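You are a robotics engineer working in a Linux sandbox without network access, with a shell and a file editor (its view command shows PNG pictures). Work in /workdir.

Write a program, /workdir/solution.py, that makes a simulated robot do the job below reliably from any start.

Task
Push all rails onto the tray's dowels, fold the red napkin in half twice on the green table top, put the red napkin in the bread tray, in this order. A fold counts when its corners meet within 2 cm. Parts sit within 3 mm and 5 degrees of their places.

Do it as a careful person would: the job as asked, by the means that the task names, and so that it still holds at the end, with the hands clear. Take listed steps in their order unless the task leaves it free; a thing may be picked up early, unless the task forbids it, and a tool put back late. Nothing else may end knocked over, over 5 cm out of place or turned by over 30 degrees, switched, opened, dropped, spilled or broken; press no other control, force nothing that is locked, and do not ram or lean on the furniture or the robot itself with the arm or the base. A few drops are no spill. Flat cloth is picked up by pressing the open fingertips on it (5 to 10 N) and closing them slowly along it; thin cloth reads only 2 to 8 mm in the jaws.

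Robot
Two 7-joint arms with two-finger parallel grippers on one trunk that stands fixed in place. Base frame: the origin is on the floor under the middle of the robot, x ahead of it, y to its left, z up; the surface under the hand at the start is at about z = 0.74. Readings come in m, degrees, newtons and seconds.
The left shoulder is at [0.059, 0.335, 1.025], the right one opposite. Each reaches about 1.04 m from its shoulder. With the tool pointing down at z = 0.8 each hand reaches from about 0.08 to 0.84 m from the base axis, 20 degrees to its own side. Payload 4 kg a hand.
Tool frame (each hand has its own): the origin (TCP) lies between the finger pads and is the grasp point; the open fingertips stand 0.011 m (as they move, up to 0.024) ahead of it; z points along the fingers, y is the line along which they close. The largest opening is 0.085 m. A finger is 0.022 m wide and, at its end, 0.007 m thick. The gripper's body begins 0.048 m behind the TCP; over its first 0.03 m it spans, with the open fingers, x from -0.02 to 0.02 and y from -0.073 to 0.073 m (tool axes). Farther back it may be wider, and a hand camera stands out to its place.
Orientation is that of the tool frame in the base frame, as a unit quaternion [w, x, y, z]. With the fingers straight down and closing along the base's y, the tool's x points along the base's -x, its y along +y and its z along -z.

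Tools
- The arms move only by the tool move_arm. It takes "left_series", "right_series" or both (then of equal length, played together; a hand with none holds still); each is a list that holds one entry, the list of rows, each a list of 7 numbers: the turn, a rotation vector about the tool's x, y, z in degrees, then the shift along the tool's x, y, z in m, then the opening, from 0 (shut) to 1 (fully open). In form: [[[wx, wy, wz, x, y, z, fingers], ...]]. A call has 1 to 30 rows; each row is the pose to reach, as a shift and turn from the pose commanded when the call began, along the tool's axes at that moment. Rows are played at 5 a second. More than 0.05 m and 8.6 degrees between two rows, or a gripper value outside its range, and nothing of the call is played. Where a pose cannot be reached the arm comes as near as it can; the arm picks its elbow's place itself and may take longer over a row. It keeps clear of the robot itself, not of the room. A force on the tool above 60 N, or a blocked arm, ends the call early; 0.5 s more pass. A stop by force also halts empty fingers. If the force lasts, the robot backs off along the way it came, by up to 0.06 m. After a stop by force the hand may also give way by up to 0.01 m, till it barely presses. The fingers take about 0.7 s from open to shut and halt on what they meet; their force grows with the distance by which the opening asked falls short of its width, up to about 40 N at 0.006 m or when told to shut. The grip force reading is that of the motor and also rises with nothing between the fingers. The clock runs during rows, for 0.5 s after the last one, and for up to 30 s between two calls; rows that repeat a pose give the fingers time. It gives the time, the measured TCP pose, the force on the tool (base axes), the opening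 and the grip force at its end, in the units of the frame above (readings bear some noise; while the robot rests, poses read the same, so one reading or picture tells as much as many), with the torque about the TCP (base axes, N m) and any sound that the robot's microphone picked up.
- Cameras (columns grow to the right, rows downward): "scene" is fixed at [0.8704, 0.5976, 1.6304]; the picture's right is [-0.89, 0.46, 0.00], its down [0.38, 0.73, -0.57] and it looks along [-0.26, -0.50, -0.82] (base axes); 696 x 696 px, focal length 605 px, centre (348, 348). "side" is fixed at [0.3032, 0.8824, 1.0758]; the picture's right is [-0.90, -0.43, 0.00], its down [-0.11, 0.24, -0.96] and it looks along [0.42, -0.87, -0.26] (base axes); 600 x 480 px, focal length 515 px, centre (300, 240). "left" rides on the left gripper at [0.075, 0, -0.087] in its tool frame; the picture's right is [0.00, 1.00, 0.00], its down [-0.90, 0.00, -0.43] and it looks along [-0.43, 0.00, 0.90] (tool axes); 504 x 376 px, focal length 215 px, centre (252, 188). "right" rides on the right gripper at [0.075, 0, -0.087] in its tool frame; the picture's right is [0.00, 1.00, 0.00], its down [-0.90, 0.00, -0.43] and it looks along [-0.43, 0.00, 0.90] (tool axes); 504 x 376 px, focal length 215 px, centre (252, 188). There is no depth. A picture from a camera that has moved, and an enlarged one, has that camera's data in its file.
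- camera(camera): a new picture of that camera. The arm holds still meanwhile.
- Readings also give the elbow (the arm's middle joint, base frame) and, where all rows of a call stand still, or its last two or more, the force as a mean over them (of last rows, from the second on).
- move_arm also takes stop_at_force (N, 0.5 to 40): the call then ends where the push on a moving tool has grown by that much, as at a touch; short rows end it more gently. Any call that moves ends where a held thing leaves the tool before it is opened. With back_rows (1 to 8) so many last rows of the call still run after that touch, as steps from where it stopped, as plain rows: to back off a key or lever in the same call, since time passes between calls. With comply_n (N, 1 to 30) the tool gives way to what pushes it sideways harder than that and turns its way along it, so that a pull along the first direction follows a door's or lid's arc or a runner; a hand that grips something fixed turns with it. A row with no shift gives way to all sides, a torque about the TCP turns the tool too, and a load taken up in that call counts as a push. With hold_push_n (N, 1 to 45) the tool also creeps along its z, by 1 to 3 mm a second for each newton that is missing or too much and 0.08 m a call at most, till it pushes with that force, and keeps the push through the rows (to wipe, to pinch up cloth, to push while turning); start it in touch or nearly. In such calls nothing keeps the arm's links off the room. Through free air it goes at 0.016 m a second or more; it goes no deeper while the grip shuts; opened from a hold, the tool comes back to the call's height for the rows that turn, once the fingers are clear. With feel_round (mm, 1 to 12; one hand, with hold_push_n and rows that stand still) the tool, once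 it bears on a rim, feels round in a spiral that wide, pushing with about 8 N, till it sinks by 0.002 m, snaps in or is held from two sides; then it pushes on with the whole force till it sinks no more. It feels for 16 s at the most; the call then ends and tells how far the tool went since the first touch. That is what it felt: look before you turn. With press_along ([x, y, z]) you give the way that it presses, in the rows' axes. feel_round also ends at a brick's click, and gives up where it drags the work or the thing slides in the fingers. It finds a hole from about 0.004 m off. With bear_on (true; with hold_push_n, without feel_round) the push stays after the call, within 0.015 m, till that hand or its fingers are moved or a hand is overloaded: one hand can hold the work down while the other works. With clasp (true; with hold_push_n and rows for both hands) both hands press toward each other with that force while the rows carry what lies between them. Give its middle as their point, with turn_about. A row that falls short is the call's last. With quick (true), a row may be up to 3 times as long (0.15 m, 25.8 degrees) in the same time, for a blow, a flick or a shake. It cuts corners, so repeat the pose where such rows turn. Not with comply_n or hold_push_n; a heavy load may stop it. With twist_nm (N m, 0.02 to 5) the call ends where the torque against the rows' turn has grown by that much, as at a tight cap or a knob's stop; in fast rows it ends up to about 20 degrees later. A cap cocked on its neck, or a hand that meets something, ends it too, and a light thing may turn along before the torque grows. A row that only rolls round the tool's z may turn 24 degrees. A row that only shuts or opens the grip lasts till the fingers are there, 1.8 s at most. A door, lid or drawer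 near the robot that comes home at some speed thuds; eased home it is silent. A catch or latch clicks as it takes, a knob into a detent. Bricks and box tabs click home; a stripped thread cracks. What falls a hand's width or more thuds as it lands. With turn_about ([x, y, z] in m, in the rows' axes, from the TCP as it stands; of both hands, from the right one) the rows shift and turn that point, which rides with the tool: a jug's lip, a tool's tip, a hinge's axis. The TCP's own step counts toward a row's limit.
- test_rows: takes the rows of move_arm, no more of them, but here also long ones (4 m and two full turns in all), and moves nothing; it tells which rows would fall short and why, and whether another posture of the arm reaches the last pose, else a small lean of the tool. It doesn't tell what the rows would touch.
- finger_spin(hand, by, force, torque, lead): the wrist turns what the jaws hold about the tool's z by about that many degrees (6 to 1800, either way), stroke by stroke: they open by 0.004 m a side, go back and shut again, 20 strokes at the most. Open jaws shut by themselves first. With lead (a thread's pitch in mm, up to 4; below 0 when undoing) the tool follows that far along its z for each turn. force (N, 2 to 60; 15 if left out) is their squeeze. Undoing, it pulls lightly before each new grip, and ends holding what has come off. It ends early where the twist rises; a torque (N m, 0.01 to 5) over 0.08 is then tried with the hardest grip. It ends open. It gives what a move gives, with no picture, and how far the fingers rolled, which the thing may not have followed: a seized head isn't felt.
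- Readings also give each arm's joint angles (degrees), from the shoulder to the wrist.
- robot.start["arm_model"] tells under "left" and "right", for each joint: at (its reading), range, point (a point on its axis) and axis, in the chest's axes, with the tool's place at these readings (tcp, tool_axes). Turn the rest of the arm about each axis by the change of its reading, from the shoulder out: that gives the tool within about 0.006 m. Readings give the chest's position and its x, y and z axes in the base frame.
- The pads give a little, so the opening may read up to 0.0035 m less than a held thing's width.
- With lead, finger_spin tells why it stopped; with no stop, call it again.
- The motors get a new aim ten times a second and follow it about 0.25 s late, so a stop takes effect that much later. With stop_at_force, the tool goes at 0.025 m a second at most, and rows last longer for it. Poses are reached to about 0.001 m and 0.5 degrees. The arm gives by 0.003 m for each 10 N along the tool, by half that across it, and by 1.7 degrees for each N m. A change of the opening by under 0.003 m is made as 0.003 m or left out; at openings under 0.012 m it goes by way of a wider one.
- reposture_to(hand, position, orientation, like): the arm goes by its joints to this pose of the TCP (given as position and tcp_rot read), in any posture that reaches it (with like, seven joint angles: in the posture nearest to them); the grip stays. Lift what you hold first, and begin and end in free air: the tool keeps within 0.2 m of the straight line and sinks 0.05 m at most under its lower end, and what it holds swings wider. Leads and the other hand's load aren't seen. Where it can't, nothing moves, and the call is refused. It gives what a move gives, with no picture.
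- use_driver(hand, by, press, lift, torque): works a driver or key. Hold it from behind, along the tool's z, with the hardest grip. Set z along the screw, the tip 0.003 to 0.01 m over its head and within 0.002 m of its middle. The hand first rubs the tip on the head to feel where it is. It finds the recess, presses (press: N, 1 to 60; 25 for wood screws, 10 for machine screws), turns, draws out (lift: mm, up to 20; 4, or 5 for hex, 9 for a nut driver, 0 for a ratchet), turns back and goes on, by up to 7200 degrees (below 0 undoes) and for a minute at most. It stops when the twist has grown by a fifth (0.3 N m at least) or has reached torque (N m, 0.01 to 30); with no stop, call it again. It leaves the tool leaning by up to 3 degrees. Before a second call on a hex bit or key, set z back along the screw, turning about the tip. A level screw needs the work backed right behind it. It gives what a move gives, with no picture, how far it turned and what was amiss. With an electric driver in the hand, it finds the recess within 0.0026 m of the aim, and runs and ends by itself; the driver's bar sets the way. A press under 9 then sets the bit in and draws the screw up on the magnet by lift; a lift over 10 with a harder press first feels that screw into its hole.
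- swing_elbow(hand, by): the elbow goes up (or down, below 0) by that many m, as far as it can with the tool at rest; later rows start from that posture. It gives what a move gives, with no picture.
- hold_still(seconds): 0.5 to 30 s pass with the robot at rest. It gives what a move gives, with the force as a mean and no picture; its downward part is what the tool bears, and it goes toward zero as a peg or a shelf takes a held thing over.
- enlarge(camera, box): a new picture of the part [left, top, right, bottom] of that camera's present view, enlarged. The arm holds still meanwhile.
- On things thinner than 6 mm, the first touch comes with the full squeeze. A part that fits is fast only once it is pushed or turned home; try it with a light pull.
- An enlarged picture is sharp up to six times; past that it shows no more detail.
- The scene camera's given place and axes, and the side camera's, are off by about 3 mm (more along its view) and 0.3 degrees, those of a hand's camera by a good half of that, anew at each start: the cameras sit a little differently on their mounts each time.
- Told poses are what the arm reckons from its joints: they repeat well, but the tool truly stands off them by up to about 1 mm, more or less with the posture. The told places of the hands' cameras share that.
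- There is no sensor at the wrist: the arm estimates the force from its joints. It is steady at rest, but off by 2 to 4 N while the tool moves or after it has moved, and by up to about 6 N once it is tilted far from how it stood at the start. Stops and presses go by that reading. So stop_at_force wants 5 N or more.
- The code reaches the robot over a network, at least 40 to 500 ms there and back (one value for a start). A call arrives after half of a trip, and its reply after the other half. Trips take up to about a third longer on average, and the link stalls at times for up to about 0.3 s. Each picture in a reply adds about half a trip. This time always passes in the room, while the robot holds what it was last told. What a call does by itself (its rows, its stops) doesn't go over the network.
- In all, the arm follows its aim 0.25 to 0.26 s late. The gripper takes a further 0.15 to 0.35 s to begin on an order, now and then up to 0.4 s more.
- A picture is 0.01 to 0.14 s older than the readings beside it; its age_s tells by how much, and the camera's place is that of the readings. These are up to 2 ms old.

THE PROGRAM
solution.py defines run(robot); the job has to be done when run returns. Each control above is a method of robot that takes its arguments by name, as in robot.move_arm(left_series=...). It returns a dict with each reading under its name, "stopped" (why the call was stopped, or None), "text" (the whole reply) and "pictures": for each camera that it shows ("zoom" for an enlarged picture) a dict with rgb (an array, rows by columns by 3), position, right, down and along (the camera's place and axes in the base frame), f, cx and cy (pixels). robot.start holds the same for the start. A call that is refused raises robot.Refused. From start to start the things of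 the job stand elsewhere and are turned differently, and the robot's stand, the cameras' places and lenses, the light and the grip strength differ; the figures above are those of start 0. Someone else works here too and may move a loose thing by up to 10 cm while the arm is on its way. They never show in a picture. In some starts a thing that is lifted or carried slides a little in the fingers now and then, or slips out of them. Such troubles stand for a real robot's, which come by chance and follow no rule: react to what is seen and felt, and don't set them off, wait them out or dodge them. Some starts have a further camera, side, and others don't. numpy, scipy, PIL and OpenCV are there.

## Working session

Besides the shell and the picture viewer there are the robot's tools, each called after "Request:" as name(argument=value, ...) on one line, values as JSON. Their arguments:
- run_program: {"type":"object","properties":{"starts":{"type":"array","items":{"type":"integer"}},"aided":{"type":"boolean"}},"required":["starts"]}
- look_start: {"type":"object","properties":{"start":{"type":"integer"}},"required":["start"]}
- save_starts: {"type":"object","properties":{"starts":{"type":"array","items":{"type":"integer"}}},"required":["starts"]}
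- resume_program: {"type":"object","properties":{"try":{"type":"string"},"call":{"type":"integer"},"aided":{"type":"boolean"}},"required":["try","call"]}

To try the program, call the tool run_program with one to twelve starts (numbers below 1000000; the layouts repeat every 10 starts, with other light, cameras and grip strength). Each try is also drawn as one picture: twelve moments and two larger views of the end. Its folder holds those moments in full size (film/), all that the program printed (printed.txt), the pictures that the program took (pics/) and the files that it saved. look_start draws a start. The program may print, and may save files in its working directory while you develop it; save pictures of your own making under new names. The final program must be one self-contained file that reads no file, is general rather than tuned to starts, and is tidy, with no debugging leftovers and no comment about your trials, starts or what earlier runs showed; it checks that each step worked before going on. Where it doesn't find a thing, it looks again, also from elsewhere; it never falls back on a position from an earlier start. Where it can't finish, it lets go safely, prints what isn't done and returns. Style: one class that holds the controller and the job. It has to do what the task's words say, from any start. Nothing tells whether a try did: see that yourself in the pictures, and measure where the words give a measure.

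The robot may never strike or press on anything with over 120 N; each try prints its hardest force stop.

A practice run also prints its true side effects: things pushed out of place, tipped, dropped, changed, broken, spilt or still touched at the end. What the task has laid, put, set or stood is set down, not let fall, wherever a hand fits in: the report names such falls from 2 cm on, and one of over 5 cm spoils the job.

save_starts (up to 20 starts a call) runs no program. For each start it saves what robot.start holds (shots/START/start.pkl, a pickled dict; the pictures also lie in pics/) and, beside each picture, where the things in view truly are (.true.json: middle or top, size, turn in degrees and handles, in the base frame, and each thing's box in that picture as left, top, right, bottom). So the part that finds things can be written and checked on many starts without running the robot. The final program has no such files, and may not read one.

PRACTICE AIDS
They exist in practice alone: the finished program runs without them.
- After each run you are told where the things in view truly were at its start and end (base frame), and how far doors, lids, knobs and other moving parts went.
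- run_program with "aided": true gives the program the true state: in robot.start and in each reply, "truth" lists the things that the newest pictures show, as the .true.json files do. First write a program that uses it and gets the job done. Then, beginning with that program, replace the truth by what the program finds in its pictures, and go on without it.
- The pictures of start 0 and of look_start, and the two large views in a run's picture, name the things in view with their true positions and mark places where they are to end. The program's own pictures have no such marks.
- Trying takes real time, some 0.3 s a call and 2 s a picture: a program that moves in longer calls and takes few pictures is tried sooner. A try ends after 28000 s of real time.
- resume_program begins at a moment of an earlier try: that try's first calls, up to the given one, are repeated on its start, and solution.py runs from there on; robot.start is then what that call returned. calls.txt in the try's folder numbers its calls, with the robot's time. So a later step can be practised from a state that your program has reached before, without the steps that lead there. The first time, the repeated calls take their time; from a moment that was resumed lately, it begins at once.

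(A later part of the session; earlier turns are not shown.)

View /tmp/m.png

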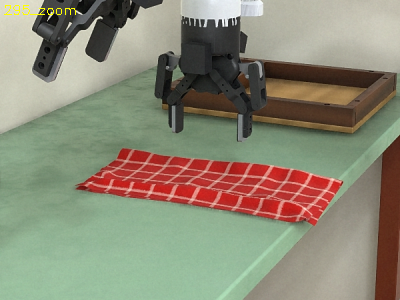

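```bash
cd /workdir; ls; ls src dev tools; wc -l src/*.py
```

```text
__pycache__
dev
pics
runs
shots
solution.py
src
start0
tools
dev:
c0.py
c1.py
c2.py
c3.py
p1.py
p2.py
p3.py
p4.py
trace.py

src:
a_head.py
b_motion.py
c_vision.py
d_rails.py
probe_base.py
z_run.py

tools:
build.sh
dev.sh
last.py
off1.py
pics.py
show.py
viz.py
  168 src/a_head.py
  113 src/b_motion.py
  240 src/c_vision.py
  534 src/d_rails.py
   53 src/probe_base.py
    7 src/z_run.py
 1115 total
```

```bash
cd /workdir; cat src/a_head.py src/b_motion.py
```

```text
"""Build the bread tray, fold the napkin twice and lay it in the tray."""
from collections import namedtuple

import cv2
import numpy as np
from scipy.spatial.transform import Rotation

Pose = namedtuple("Pose", "p R")
Way = namedtuple("Way", "p R opening", defaults=(None, None, None))
Rail = namedtuple("Rail", "kind pose standing")
Box = namedtuple("Box", "size inside outside middle", defaults=(np.zeros(3),))

HANDS = ("left", "right")
SIDE = {"left": 1.0, "right": -1.0}
UP = np.array([0.0, 0.0, 1.0])
SLIPPED = "left the tool"

# The robot (m).
SHOULDER = {hand: np.array([0.059, 0.335 * SIDE[hand], 1.025]) for hand in HANDS}
WRIST = 0.31            # from the TCP back to the wrist
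REACH = 0.712           # from the shoulder to the wrist, the elbow still bent
JAW = 0.085
TIP = 0.0245            # from the TCP to the shut fingertips

# The parts (m). The tray's x runs along it, toward the end with the divider.
RAIL_SIZE = {"short": np.array([0.234, 0.016, 0.03]), "long": np.array([0.328, 0.016, 0.03])}
RAIL_HOLE = {"short": 0.085, "long": 0.12}
TRAY_SIZE = np.array([0.33, 0.27, 0.01])
TRAY_TOP = 0.012
DOWEL = 0.024
SLOTS = {
    "far": ("short", 0.156, 0.0),
    "divider": ("short", 0.085, 0.0),
    "near": ("short", -0.156, 0.0),
    "right": ("long", 0.0, -0.126),
    "left": ("long", 0.0, 0.126),
}
RAIL_LEAN = 30.0        # degrees; the hand's camera then looks about straight down

# The map of the table: rows along x, columns along y.
MAP_ORIGIN = np.array([0.3, -1.0])
MAP_SHAPE = (440, 1000)
CELL = 0.002


class Setback(Exception):
    """A step did not work; it may be tried again."""


def unit(v):
    return np.asarray(v, float) / max(np.linalg.norm(v), 1e-9)


def wrap(angle, period=360.0):
    return (angle + period / 2) % period - period / 2


def level(heading):
    """The level unit vector with this heading."""
    return np.array([np.cos(np.radians(heading)), np.sin(np.radians(heading)), 0.0])


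def heading_of(v):
    return float(np.degrees(np.arctan2(v[1], v[0])))


def turn(axis, degrees):
    return Rotation.from_rotvec(np.asarray(axis, float) * degrees, degrees=True).as_matrix()


def rotvec(R):
    return Rotation.from_matrix(R).as_rotvec(degrees=True)


def tool(heading, lean=0.0, toward=None):
    """A tool that points down, its camera on the side of `heading`, its tip leaning `toward`."""
    toward = heading if toward is None else toward
    return turn(level(toward - 90), lean) @ turn(UP, heading) @ np.diag([1.0, -1.0, -1.0])


def swing_and_heading(R):
    """A tool's orientation as its tilt from straight down (rotation vector) and its heading."""
    axis = np.cross(-UP, R[:, 2])
    swing = unit(axis) * np.degrees(np.arctan2(np.linalg.norm(axis), -R[2, 2]))
    return swing, heading_of(turn(swing, -1) @ R[:, 0])


def compose(a, b):
    return Pose(a.p + a.R @ b.p, a.R @ b.R)


def inverse(a):
    return Pose(-a.R.T @ a.p, a.R.T)


def project(view, points):
    """Pixel places (the first pixel's middle is at 0, 0) of points in the base frame."""
    d = np.asarray(points, float) - view["position"]
    depth = np.maximum(d @ view["along"], 1e-3)
    return np.stack([view["cx"] - 0.5 + view["f"] * (d @ view["right"]) / depth,
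                     view["cy"] - 0.5 + view["f"] * (d @ view["down"]) / depth], -1)


def sample(image, uv):
    """An image's values at a 2-D array of pixel places; zero outside it."""
    uv = np.clip(uv, -1e4, 1e4).astype(np.float32)
    return cv2.remap(np.asarray(image, np.float32), uv[..., 0], uv[..., 1], cv2.INTER_LINEAR)


def disc(radius):
    return cv2.getStructuringElement(cv2.MORPH_ELLIPSE, (2 * int(radius) + 1,) * 2)


def morph(mask, operation, radius):
    return cv2.morphologyEx(mask.astype(np.uint8), operation, disc(radius)) > 0


def largest(mask):
    """The largest connected part of a mask."""
    count, labels, stats, _ = cv2.connectedComponentsWithStats(mask.astype(np.uint8))
    return labels == 1 + np.argmax(stats[1:, cv2.CC_STAT_AREA]) if count > 1 else mask > 0


def cells(points):
    """Map places (column, row) of points in the base frame."""
    return ((np.asarray(points)[..., :2] - MAP_ORIGIN) / CELL)[..., ::-1]


def box_points(pose, length, width):
    """The four corners of a level rectangle."""
    signs = np.array([[1, 1, 0], [1, -1, 0], [-1, -1, 0], [-1, 1, 0]])
    return pose.p + (signs * [length / 2, width / 2, 0]) @ pose.R.T


def footprint(pose, length, width):
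    mask = np.zeros(MAP_SHAPE, np.uint8)
    cv2.fillConvexPoly(mask, np.round(cells(box_points(pose, length, width))).astype(np.int32), 1)
    return mask > 0


def silhouette(view, pose, size):
    """The pixels that a box covers."""
    corners = np.vstack([box_points(pose, *size[:2]) + side * size[2] / 2 * pose.R[:, 2]
                         for side in (-1, 1)])
    hull = cv2.convexHull(np.round(np.clip(project(view, corners), -1e4, 1e4)).astype(np.int32))
    return cv2.fillConvexPoly(np.zeros(view["rgb"].shape[:2], np.uint8), hull, 1) > 0


class Job:
    """The controller and the job."""

    def __init__(self, robot):
        self.robot = robot
        self.now = robot.start
        self.aim = {hand: self.pose(hand) for hand in HANDS}
        self.opening = {hand: min(1.0, self.gap(hand) / JAW) for hand in HANDS}
        self.table_z = 0.74
        self.table = np.zeros(MAP_SHAPE, bool)
        self.table_colour = {}
        self.mount = {}
        self.calibrated = set()
        self.tray = None
        self.tray_home = None
        self.seated = []
        self.carried = None
        rows, columns = np.indices(MAP_SHAPE)
        self.grid = np.stack([MAP_ORIGIN[0] + rows * CELL, MAP_ORIGIN[1] + columns * CELL,
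                              np.zeros(MAP_SHAPE)], -1)

    # ------------------------------------------------------------------ motion

    def pose(self, hand):
        w, x, y, z = self.now[hand + "_tcp_rot"]
        return Pose(np.array(self.now[hand + "_position"], float),
                    Rotation.from_quat([x, y, z, w]).as_matrix())

    def gap(self, hand):
        return self.now[hand + "_finger_gap"]

    @staticmethod
    def spare_reach(hand, p, R):
        """How much farther from the shoulder the wrist could be at this pose."""
        return REACH - np.linalg.norm(p - WRIST * R[:, 2] - SHOULDER[hand], axis=-1)

    def plan(self, paths, step, rows):
        """Poses and openings, row by row, along each hand's ways. The wrist never winds up."""
        state, plans = {}, {hand: [] for hand in paths}
        for hand in paths:
            swing, heading = swing_and_heading(self.aim[hand].R)
            wrist = -SIDE[hand] * self.now[hand + "_joint angles"][6]
            state[hand] = np.r_[self.aim[hand].p, swing, wrist + wrap(heading - wrist),
                                self.opening[hand]]
        for leg in range(max(len(ways) for ways in paths.values())):
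            goals, count = {}, rows
            for hand, ways in paths.items():
                way = ways[leg] if leg < len(ways) else Way()
                goal = goals[hand] = state[hand].copy()
                if way.p is not None:
                    goal[:3] = way.p
                if way.R is not None:
                    goal[3:6], goal[6] = swing_and_heading(way.R)
                if way.opening is not None:
                    goal[7] = way.opening
                change = goal - state[hand]
                angle = np.linalg.norm(change[3:6]) + abs(change[6])
                count = max(count, int(np.ceil(np.linalg.norm(change[:3]) / step - 1e-6)),
                            int(np.ceil(angle / 8.4 - 1e-6)))
            for hand in paths:
                for s in np.linspace(state[hand], goals[hand], count + 1)[1:]:
                    plans[hand].append((Pose(s[:3], turn(s[3:6], 1) @ tool(s[6])), s[7]))
            state = goals
        return plans

    def play(self, paths, step=0.045, rows=1, settle=0, **options):
        """Move hands through their ways together. True if `stop_at_force` met something."""
        plans = {hand: plan + plan[-1:] * settle
                 for hand, plan in self.plan(paths, step, rows).items()}
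        while any(plans.values()):
            series = {hand: [[*map(float, rotvec(self.aim[hand].R.T @ pose.R)),
                              *map(float, self.aim[hand].R.T @ (pose.p - self.aim[hand].p)),
                              float(np.clip(opening, 0, 1))] for pose, opening in plan[:30]]
                      for hand, plan in plans.items()}
            count = min(next((i for i, row in enumerate(part) if np.linalg.norm(row[:3]) > 170),
                             len(part)) for part in series.values())
            try:
                self.now = self.robot.move_arm(
                    **{hand + "_series": [part[:count]] for hand, part in series.items()}, **options)
            except self.robot.Refused as refusal:
                raise Setback(str(refusal)) from None
            stopped, short = self.now["stopped"], "out of reach" in self.now["text"]
            for hand, plan in plans.items():
                self.aim[hand], self.opening[hand] = plan[count - 1]
                if stopped or short or "hold_push_n" in options:
                    self.aim[hand] = self.pose(hand)
                del plan[:count]
            if stopped and "stop_at_force" in options and "as much as was asked" in stopped:
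                return True
            if stopped and ("feel_round" not in options or SLIPPED in stopped):
                raise Setback(stopped)
            if short:
                break
        return False

    def move(self, hand, p=None, R=None, opening=None, **options):
        return self.play({hand: [Way(p, R, opening)]}, **options)

    def shift(self, hand, by, **options):
        return self.move(hand, self.aim[hand].p + by, **options)

    def travel(self, paths, **options):
        """Move through free air and make sure that the hands arrive."""
        for _ in range(3):
            self.play(paths, **options)
            short = {}
            for hand, ways in paths.items():
                goal = Pose(*(next((way[i] for way in ways[::-1] if way[i] is not None),
                                   self.aim[hand][i]) for i in (0, 1)))
                there = self.pose(hand)
                if (np.linalg.norm(there.p - goal.p) > 0.004
                        or np.linalg.norm(rotvec(there.R.T @ goal.R)) > 1.5):
                    self.aim[hand] = there
                    short[hand] = [Way(*goal)]
            if not short:
                return
            paths = short
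        raise Setback("the %s hand does not get to its place" % " and ".join(paths))

    def trim(self, hand, goal, tolerance=0.0004):
        """Bring the measured pose onto the goal, in free air."""
        for _ in range(3):
            there, aim = self.pose(hand), self.aim[hand]
            if (np.linalg.norm((goal.p - there.p) * [1, 1, 0.4]) < tolerance
                    and np.linalg.norm(rotvec(there.R.T @ goal.R)) < 0.25):
                return
            self.move(hand, aim.p + goal.p - there.p, goal.R @ there.R.T @ aim.R,
                      step=0.02, settle=1)

    def rise(self, hand, height):
        """The way straight up to a height above the table, if the hand is lower."""
        p = self.aim[hand].p
        return Way(np.r_[p[:2], max(p[2], self.table_z + height)])
```

```bash
cd /workdir; cat src/c_vision.py src/z_run.py; cat tools/build.sh tools/dev.sh dev/trace.py
```

```text
    # ------------------------------------------------------------------ vision

    def look(self, camera, box=None):
        """A new picture, or an enlarged part of one, with its materials told apart."""
        if box is None:
            picture = self.robot.camera(camera=camera)["pictures"][camera]
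        else:
            picture = self.robot.enlarge(camera=camera, box=box)["pictures"]["zoom"]
        view = self.classify(camera, picture)
        view["gripper"] = np.zeros(view["light"].shape, bool)
        if camera in HANDS:
            axes = ("right", "down", "along")
            told = Pose(view["position"], np.stack([view[axis] for axis in axes], 1))
            there = self.pose(camera)
            eye = compose(there, self.mount.setdefault(camera, compose(inverse(there), told)))
            view.update(zip(axes, eye.R.T), position=eye.p)
            finger = self.gap(camera) / 2 + 0.009
            for middle, size in (((0, finger, -0.02), (0.026, 0.022, 0.065)),
                                 ((0, finger + 0.025, -0.053), (0.04, 0.065, 0.045)),
                                 ((0, 0.0, -0.067), (0.044, 0.08, 0.04))):
                for mirror in ([1, 1, 1], [1, -1, 1]):
                    part = compose(there, Pose(np.multiply(middle, mirror), np.eye(3)))
                    view["gripper"] |= silhouette(view, part, size)
        return view

    def calibrate(self, hand):
        """Correct the place of a hand's camera by where it sees the wide open fingers' pads.

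        Their dark inner faces are set off by a light strip along the camera's side.
        """
        view, there = self.look(hand, [118, 150, 386, 350]), self.pose(hand)
        (x, y, z), spread = np.eye(3) * 0.001, np.linspace(-1, 1, 8)[:, None]
        face, side = 43 * y, (14 * spread - 9.5) * z
        edges = [(face + 11.5 * x + side, 0.5 * y, -0.5 * x), (face - 11.5 * x + side, -x, x),
                 (face + 11.5 * x + (3 + 2 * spread) * y - 27 * z, 0.5 * z, -0.5 * z),
                 (face + 11.5 * z + 6 * spread * x, z, -z)]
        pairs = [np.vstack([(edge[0] + edge[i]) * [1, mirror, 1] for edge in edges for mirror in (1, -1)])
                 for i in (1, 2)]
        shift = np.zeros(3)
        for step in (0.001, 0.0002):
            shifts = shift + step * (np.indices((17, 17, 17)).reshape(3, -1).T - 8)
            light, dark = (sample(view["light"], project(view, there.p + (points + shifts[:, None])
                                                         @ there.R.T)) for points in pairs)
            scores = np.tanh((light - dark) / 0.4).mean(1)
            shift = shifts[np.argmax(scores)]
        if scores.max() > 0.5:
            self.mount[hand].p[:] -= shift
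            self.calibrated.add(hand)

    def classify(self, camera, picture):
        """Masks of table, rails, tray and napkin, by their colours relative to the table's."""
        view = dict(picture, camera=camera, rgb=np.asarray(picture["rgb"], np.float32))
        for key in ("position", "right", "down", "along"):
            view[key] = np.asarray(picture[key], float)
        logs = np.log(cv2.GaussianBlur(view["rgb"], (0, 0), 1.0) + 4)
        colour = np.dstack([logs[..., 0] - logs[..., 1], logs[..., 1] - logs[..., 2], logs.mean(2)])
        greenish = (colour[..., 0] < -0.02) & (colour[..., 1] - colour[..., 0] > 0.22)
        greenish = morph(greenish & (colour[..., 2] > np.log(25)), cv2.MORPH_OPEN, 3)
        if greenish.mean() > 0.04:
            self.table_colour[camera] = np.median(colour[greenish], axis=0)
        red, yellow, light = np.moveaxis(
            colour - self.table_colour.get(camera, np.array([-0.17, 0.19, 4.3])), 2, 0)
        view["light"] = light
        view["green"] = (red < 0.12) & (yellow - red > -0.17) & (light > -1.3)
        view["red"] = morph(red - 1.2 * yellow > 0.78, cv2.MORPH_OPEN, 1)
        scale = view["f"] / max(view["position"][2] - self.table_z, 0.1)
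        view["napkin"] = morph(view["red"], cv2.MORPH_CLOSE, np.clip(0.005 * scale, 2, 14))
        wood = (red > 0.25) & ~view["napkin"]
        view["tray"] = wood & (yellow - 0.9 * red + 0.1 * light > -0.25) & (yellow > 0.05)
        view["rail"] = wood & ~view["tray"] & (yellow > -0.2) & (red - 0.5 * light > 0.42)
        view["backdrop"] = view["green"] | view["tray"]
        view["coloured"] = view["backdrop"] | view["napkin"]
        return view

    def mapped(self, views, name, height):
        """For each cell of the map, how many views show that material at that height."""
        points = self.grid + (self.table_z + height) * UP
        return sum((sample(view[name], project(view, points)) > 0.5).astype(np.int32)
                   for view in views)

    def map_table(self, views):
        """Widen the known table top by what these views show of it."""
        green = morph(self.mapped(views, "green", 0.0) > 0, cv2.MORPH_OPEN, 8)
        known = largest(morph(green | self.table, cv2.MORPH_CLOSE, 15)) & (green | self.table)
        if known.any():
            hull = cv2.convexHull(cv2.findNonZero(known.astype(np.uint8)))
            self.table = cv2.fillConvexPoly(np.zeros(MAP_SHAPE, np.uint8), hull, 1) > 0

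    def inside_table(self, points):
        """How far points lie inside the table's edge."""
        depth = cv2.distanceTransform(self.table.astype(np.uint8), cv2.DIST_L2, 5) * CELL
        return sample(depth, cells(points).reshape(1, -1, 2)).reshape(np.shape(points)[:-1])

    def find_rectangles(self, evidence, sizes, least, limit):
        """Rectangles (name, pose) that cover the positive cells of a map and end where they do."""
        found = []
        rows, columns = np.nonzero(evidence > 0)
        if len(rows) < 50:
            return found
        centre = np.array([columns.max() + columns.min(), rows.max() + rows.min()]) / 2
        half = int(np.hypot(np.ptp(rows), np.ptp(columns)) / 2) + 20
        offsets = np.arange(-half, half + 1)
        candidates = []
        for heading in np.arange(-90.0, 90.0, 2.0):
            along, across = level(heading)[1::-1], level(heading + 90)[1::-1]
            matrix = np.c_[along, across, centre - half * (along + across)]
            turned = cv2.warpAffine(evidence.astype(np.float32), matrix, (len(offsets),) * 2,
                                    flags=cv2.INTER_LINEAR | cv2.WARP_INVERSE_MAP)
            for name, (length, width) in sizes.items():
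                n, m = int(length / CELL) // 2, max(int(width / CELL) // 2 - 1, 1)
                ends, sides = cv2.blur(turned, (9, 2 * m + 1)), cv2.blur(turned, (2 * n - 1, 3))
                score = (cv2.blur(turned, (2 * n - 1, 2 * m + 1))
                         - 0.25 * np.maximum(np.roll(ends, n + 6, 1), np.roll(ends, -n - 6, 1))
                         - 0.05 * (np.roll(sides, m + 4, 0) + np.roll(sides, -m - 4, 0)))
                peaks = (score > least) & (score >= cv2.dilate(score, np.ones((9, 31))))
                for row, column in zip(*np.nonzero(peaks)):
                    place = MAP_ORIGIN + CELL * (matrix @ [column, row, 1])[::-1]
                    candidates.append((score[row, column], name,
                                       Pose(np.r_[place, self.table_z], turn(UP, heading))))
        taken = np.zeros(MAP_SHAPE, bool)
        for _, name, pose in sorted(candidates, key=lambda c: -c[0])[:400]:
            area = footprint(pose, *sizes[name])
            if len(found) < limit and taken[area].mean() < 0.25:
                found.append((name, pose))
                taken |= footprint(pose, sizes[name][0], sizes[name][1] + 0.008)
        return found

    @staticmethod
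    def outline(view, pose, box):
        """Points (body frame) on a box's outline in a view, their edges' directions and sides."""
        eye, half = pose.R.T @ (view["position"] - pose.p) - box.middle, box.size / 2
        points, directions, sides = [], [], []
        for axis, a, b in ((0, 1, 2), (1, 0, 2), (2, 0, 1)):
            places = np.linspace(-1, 1, max(int(box.size[axis] / 0.004), 7))
            for i, j in ((-1, -1), (-1, 1), (1, -1), (1, 1)):
                if (i * eye[a] > half[a]) != (j * eye[b] > half[b]):
                    edge = np.zeros((len(places), 3))
                    edge[:, axis] = places * max(half[axis] - 0.003, half[axis] / 2)
                    edge[:, a], edge[:, b] = i * half[a], j * half[b]
                    points.append(edge + box.middle)
                    directions.append(np.tile(np.eye(3)[axis], (len(places), 1)))
                    sides.append(np.full(len(places), min(2 * axis + (i > 0), 4)))
        return np.vstack(points), np.vstack(directions), np.concatenate(sides)

    def edge_offsets(self, view, pose, box, radius):
        """Where a view shows a box's outline: points, pixel normals, offsets, edge numbers."""
        points, directions, numbers = self.outline(view, pose, box)
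        world = pose.p + points @ pose.R.T
        uv = project(view, world)
        tangent = project(view, world + 0.001 * directions @ pose.R.T) - uv
        tangent /= np.maximum(np.linalg.norm(tangent, axis=1, keepdims=True), 1e-9)
        normal = tangent[:, ::-1] * [1, -1]
        middle = project(view, pose.p + pose.R @ box.middle)
        normal *= np.sign(np.sum(normal * (uv - middle), 1, keepdims=True))
        scale = view["f"] / max(np.median((world - view["position"]) @ view["along"]), 0.05)
        reach = int(max(radius * scale, 2) * 2) + 9
        steps = np.arange(-reach, reach + 1) / 2
        lines = uv[:, None] + normal[:, None] * steps[:, None]

        def profile(image):
            return sum(sample(image, lines + tangent[:, None] * k) for k in (-1, 0, 1)) / 3

        index = np.arange(9, len(steps) - 9)
        inner, outer = (cv2.blur(profile(view[name]), (5, 1)) for name in (box.inside, box.outside))
        score = inner[:, index - 5] + outer[:, index + 5]
        score += 0.2 * (inner[:, index - 2] + outer[:, index + 2])
        best = np.argmax(score - 0.1 * np.abs(steps[index]) / steps[-1], axis=1)
        each = np.arange(len(uv))
        rgb = profile(view["rgb"])[each[:, None], index[best][:, None] + np.arange(-8, 9)]
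        first, last = rgb[:, 1:4].mean(1), rgb[:, -4:-1].mean(1)
        contrast = np.maximum(np.sum((first - last) ** 2, 1), 1.0)
        share = np.einsum("nkc,nc->nk", rgb[:, 3:-3] - last[:, None], first - last)
        share = np.clip(share / contrast[:, None], 0, 1)
        offsets = steps[index[best]] - 2.75 + 0.5 * share.sum(1)
        good = score[each, best] > 1.75
        return points[good], normal[good], offsets[good], numbers[good]

    def fit_body(self, views, pose, boxes, freedom, radius, marks=()):
        """Fit a body of boxes to its outline. `freedom`: how far it may shift (m) and turn (degrees).

        `marks` are (view, point in the body's frame, pixel place). Gives the pose and, for the
        sides -y, +y, -x and +x, how much edge the best view confirms, in the first box's edges.
        """
        freedom = np.asarray(freedom, float) + 1e-7
        moved, support = np.zeros(6), np.zeros(4)
        nudges = np.eye(6) * np.r_[[1e-4] * 3, [1e-2] * 3]

        def stepped(change):
            return compose(pose, Pose(change[:3], turn(change[3:], 1)))

        for search in (radius, radius / 2, min(radius / 3, 0.003), 0.0015):
            parts = [(view, *map(np.concatenate, zip(*(self.edge_offsets(view, pose, box, search)
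                                                       for box in boxes)))) for view in views]
            for view, point, uv in marks:
                miss = uv - project(view, pose.p + pose.R @ point)
                parts.append((view, np.tile(point, (16, 1)), np.tile(np.eye(2), (8, 1)),
                              np.tile(miss, 8), np.full(16, 4)))
            slopes, offsets = [], np.concatenate([part[3] for part in parts])
            if len(offsets) < 8:
                return pose, np.zeros(4)
            for view, points, normals, _, _ in parts:
                before = project(view, pose.p + points @ pose.R.T)
                slopes.append(np.stack([
                    np.sum((project(view, q.p + points @ q.R.T) - before) * normals, 1)
                    for q in map(stepped, nudges)], 1) / nudges.sum(0))
            slopes, change = np.vstack(slopes), np.zeros(6)
            for spread in (20.0, 5.0, 2.0, 1.0, 0.6, 0.6):
                weights = 1 / (1 + ((offsets - slopes @ change) / spread) ** 2) ** 2
                weighted = slopes.T * weights
                change = np.linalg.solve(weighted @ slopes + np.diag(freedom ** -2),
                                         weighted @ offsets - moved / freedom ** 2)
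            fits = np.abs(offsets - slopes @ change) < 1.2
            pose, moved, support = stepped(change), moved + change, np.zeros(4)
            totals = np.maximum(boxes[0].size[[0, 0, 1, 1]] // 0.004, 7)
            for part, kept in zip(parts, np.split(fits, np.cumsum([len(p[3]) for p in parts]))):
                support = np.maximum(support, np.bincount(part[4][kept], minlength=5)[:4] / totals)
        return pose, support

    def find_hole(self, view, pose, place, search):
        """The pixel place of a rail's hole near `place` along its top, or None."""
        pitch = 0.00025
        along, across = np.meshgrid(place + np.arange(-search - 0.008, search + 0.008, pitch),
                                    np.arange(-0.0065, 0.0066, pitch), indexing="ij")
        points = pose.p + np.stack([along, across, np.full_like(along, 0.015)], -1) @ pose.R.T
        uv = project(view, points)
        seen = sample(np.ones(view["light"].shape), uv) > 0.99
        if seen.mean() < 0.3:
            return None
        grey = sample(view["rgb"][..., 0], uv)
        usual = np.percentile(grey[seen], 60)
        dark = np.clip((0.85 - grey / usual) / 0.3, 0, 1) * seen
        score = (cv2.filter2D(dark, -1, disc(15) / disc(15).sum())
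                 - cv2.blur(dark, (41, 81)))[:, dark.shape[1] // 2]
        score[:28] = score[-28:] = 0
        row = int(np.argmax(score))
        weights = dark * (np.hypot(along - along[row, 0], across) < 0.0062)
        if score[row] < 0.35 or not seen[row - 22:row + 23].all():
            return None
        return project(view, np.tensordot(weights, points, 2) / weights.sum())

    def run(self):
        self.build_tray()


def run(robot):
    Job(robot).run()
#!/bin/bash
cd /workdir; cat src/[a-z]_*.py $1 > ${2:-solution.py}; python3 -m py_compile ${2:-solution.py}
#!/bin/bash
# tools/dev.sh devfile [RUN CALL]: dev build, optionally with the Job's state at that call of that run
cd /workdir; cat dev/trace.py $1 > /tmp/d.py
if [ -n "$2" ]; then python3 -c "
import pickle,base64
s=pickle.load(open('runs/$2/state.pkl','rb'))
print('_RESUME = (%d, %r)' % ($3, base64.b64encode(s[$3])))" >> /tmp/d.py; fi
tools/build.sh /tmp/d.py


# ======================= development tracing (not part of the final file)
import time as _time, functools as _ft, traceback as _tb
np.set_printoptions(precision=4, suppress=True, linewidth=220)
import sys as _sys, builtins as _bi
_log = open("log.txt", "w")
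_count = [0, 10]
def print(*a, **k):
    _bi.print(*a, file=_log, flush=True)
    if a and isinstance(a[0], str) and a[0][:1].isupper():
        _count[0] += a[0].startswith("Once more")
        if _count[0] <= 5 or not a[0].startswith("Once more"): _bi.print(str(" ".join(map(str, a))).replace("; the commanded pose is now the measured one", "")[:130])
        if _count[0] > _count[1] and a[0].startswith("Once more"): raise RuntimeError("too many setbacks")
class _Spy:
    def __init__(s, r):
        s.job = None; s._r = r; s.start = r.start; s.Refused = r.Refused; s.n = 0; s.t = r.start.get("time", 0); s.truth = r.start.get("truth"); s.last = r.start
    def __getattr__(s, name):
        f = getattr(s._r, name)
        def g(**k):
            if s.job is not None: _states[s.n] = _snap(s.job)
            s.n += 1
            out = f(**k)
            s.t = out.get("time", s.t)
            if out.get("truth") is not None: s.truth = out["truth"]
            if name == "move_arm":
                s.last = out
                extra = [l for l in out["text"].split("\n") if l and not l.startswith(("stop", "time", "left_", "right_", "chest", "left joints", "right joints"))]
                if out["stopped"] or extra: print("      [%d] %s %s" % (s.n, (out["stopped"] or "").split("; the commanded")[0].replace("stopped in ", "").replace("the force on the tool changed by as much as was asked", "touch")[:110], str(extra)[:260] if extra else ""))
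            return out
        return g
def _fmt(x):
    if isinstance(x, Pose):
        e = Rotation.from_matrix(x.R).as_euler("ZYX", degrees=True)
        return "P(%s|%s)" % (np.round(x.p, 4), np.round(e, 1))
    if isinstance(x, dict): return "view" if "rgb" in x else "{%s}" % ", ".join("%s: %s" % (k, _fmt(v)) for k, v in x.items())
    if isinstance(x, (list, tuple)): return "(" + ", ".join(_fmt(i) for i in x[:8]) + ")"
    if isinstance(x, np.ndarray): return str(np.round(x, 4)) if x.size < 13 else "arr%s" % (x.shape,)
    if isinstance(x, float): return "%.4f" % x
    return str(x)
_depth = [0]
def _wrap(name):
    f = getattr(Job, name)
    @_ft.wraps(f)
    def g(self, *a, **k):
        pad = "  " * _depth[0]
        if name in _ENTER: print("%s> %s %s  [call %d t=%.0f]" % (pad, name, _fmt(a)[:200], self.robot.n, self.robot.t))
        _depth[0] += 1; t0 = _time.process_time()
        try:
            r = f(self, *a, **k)
        except Setback as e:
            print("%s! %s: %s [call %d]" % (pad, name, e, self.robot.n)); raise
        finally:
            _depth[0] -= 1
        if r is not None or name not in _ENTER: print("%s< %s = %s [call %d cpu %.1f]" % (pad, name, _fmt(r)[:600], self.robot.n, _time.process_time() - t0))
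        if name in _AFTER: _AFTER[name](self, pad, r, *a)
        return r
    setattr(Job, name, g)
def _true(self, name):
    return [t for t in (self.robot.truth or []) if name in t["name"] and "centre" in t]
def _tray(self, pad, r, *a):
    t = _true(self, "bread tray")
    if t and self.tray is not None: print(pad, "  tray", _fmt(self.tray), "err mm", np.round((self.tray.p - t[0]["centre"])[:2] * 1000, 1), "true yaw", t[0]["yaw"], "tilt", t[0]["tilt"], "table_z %.4f" % self.table_z)
def _rails(self, pad, r, *a):
    print(pad, "  true:", [(t["name"][0], t["centre"], t["yaw"], t["tilt"]) for t in _true(self, "rail")])
def _push(self, pad, r, goal):
    print(pad, '  off goal mm', np.round((self.pose('right').p - goal.p) * 1000, 1), self.now['right_ft_force'])
_ENTER = set("measure_tray slide_tray draw_tray_near put_tray_back pick_rail lay_rail fetch_rail seat_rail rescue_rail hand_over push_rail draw_off_dowel".split())
_AFTER = dict(find_tray=_tray, track_tray=_tray, measure_tray=_tray, find_rails=_rails, check_slots=lambda self, pad, r, *a: (print(pad, '  seated', self.seated), _rails(self, pad, r)), push_rail=_push, rescue_rail=_rails)
for _n in sorted(_ENTER | set(_AFTER) | set("calibrate fit_body find_hole rail_in_hand free_place".split())):
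    if hasattr(Job, _n): _wrap(_n)
import pickle as _pk, zlib as _zl, base64 as _b64
_states = {}
def _snap(job):
    return _zl.compress(_pk.dumps({k: _plain(v) for k, v in vars(job).items() if k not in ("robot", "now", "grid")}), 1)
def _plain(v):
    if isinstance(v, tuple): return ("#", type(v).__name__, [_plain(i) for i in v])
    if isinstance(v, list): return [_plain(i) for i in v]
    if isinstance(v, dict): return {k: _plain(i) for k, i in v.items()}
    return v
def _rich(v):
    if isinstance(v, tuple): return tuple(map(_rich, v[2])) if v[1] == "tuple" else globals()[v[1]](*map(_rich, v[2]))
    if isinstance(v, list): return [_rich(i) for i in v]
    if isinstance(v, dict): return {k: _rich(i) for k, i in v.items()}
    return v
_RESUME = None
def _P(p, e): return Pose(np.array(p, float), Rotation.from_euler("ZYX", e, degrees=True).as_matrix())
def run(robot):
    job = Job(_Spy(robot)); job.robot.job = job
    if _RESUME:
        job.robot.n = _RESUME[0]
        vars(job).update(_rich(_pk.loads(_zl.decompress(_b64.b64decode(_RESUME[1])))))
    try:
        _main(job)
    except Exception:
        print("Crash", _tb.format_exc()[-140:]); _tb.print_exc(file=_log)
    _pk.dump(_states, open("state.pkl", "wb"))
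    print("END call", job.robot.n, "t", job.robot.t)
def _main(job):
    job.run()
_AFTER["calibrate"] = lambda self, pad, r, hand: print(pad, "mount", hand, self.mount[hand].p * 1000, self.calibrated)
```

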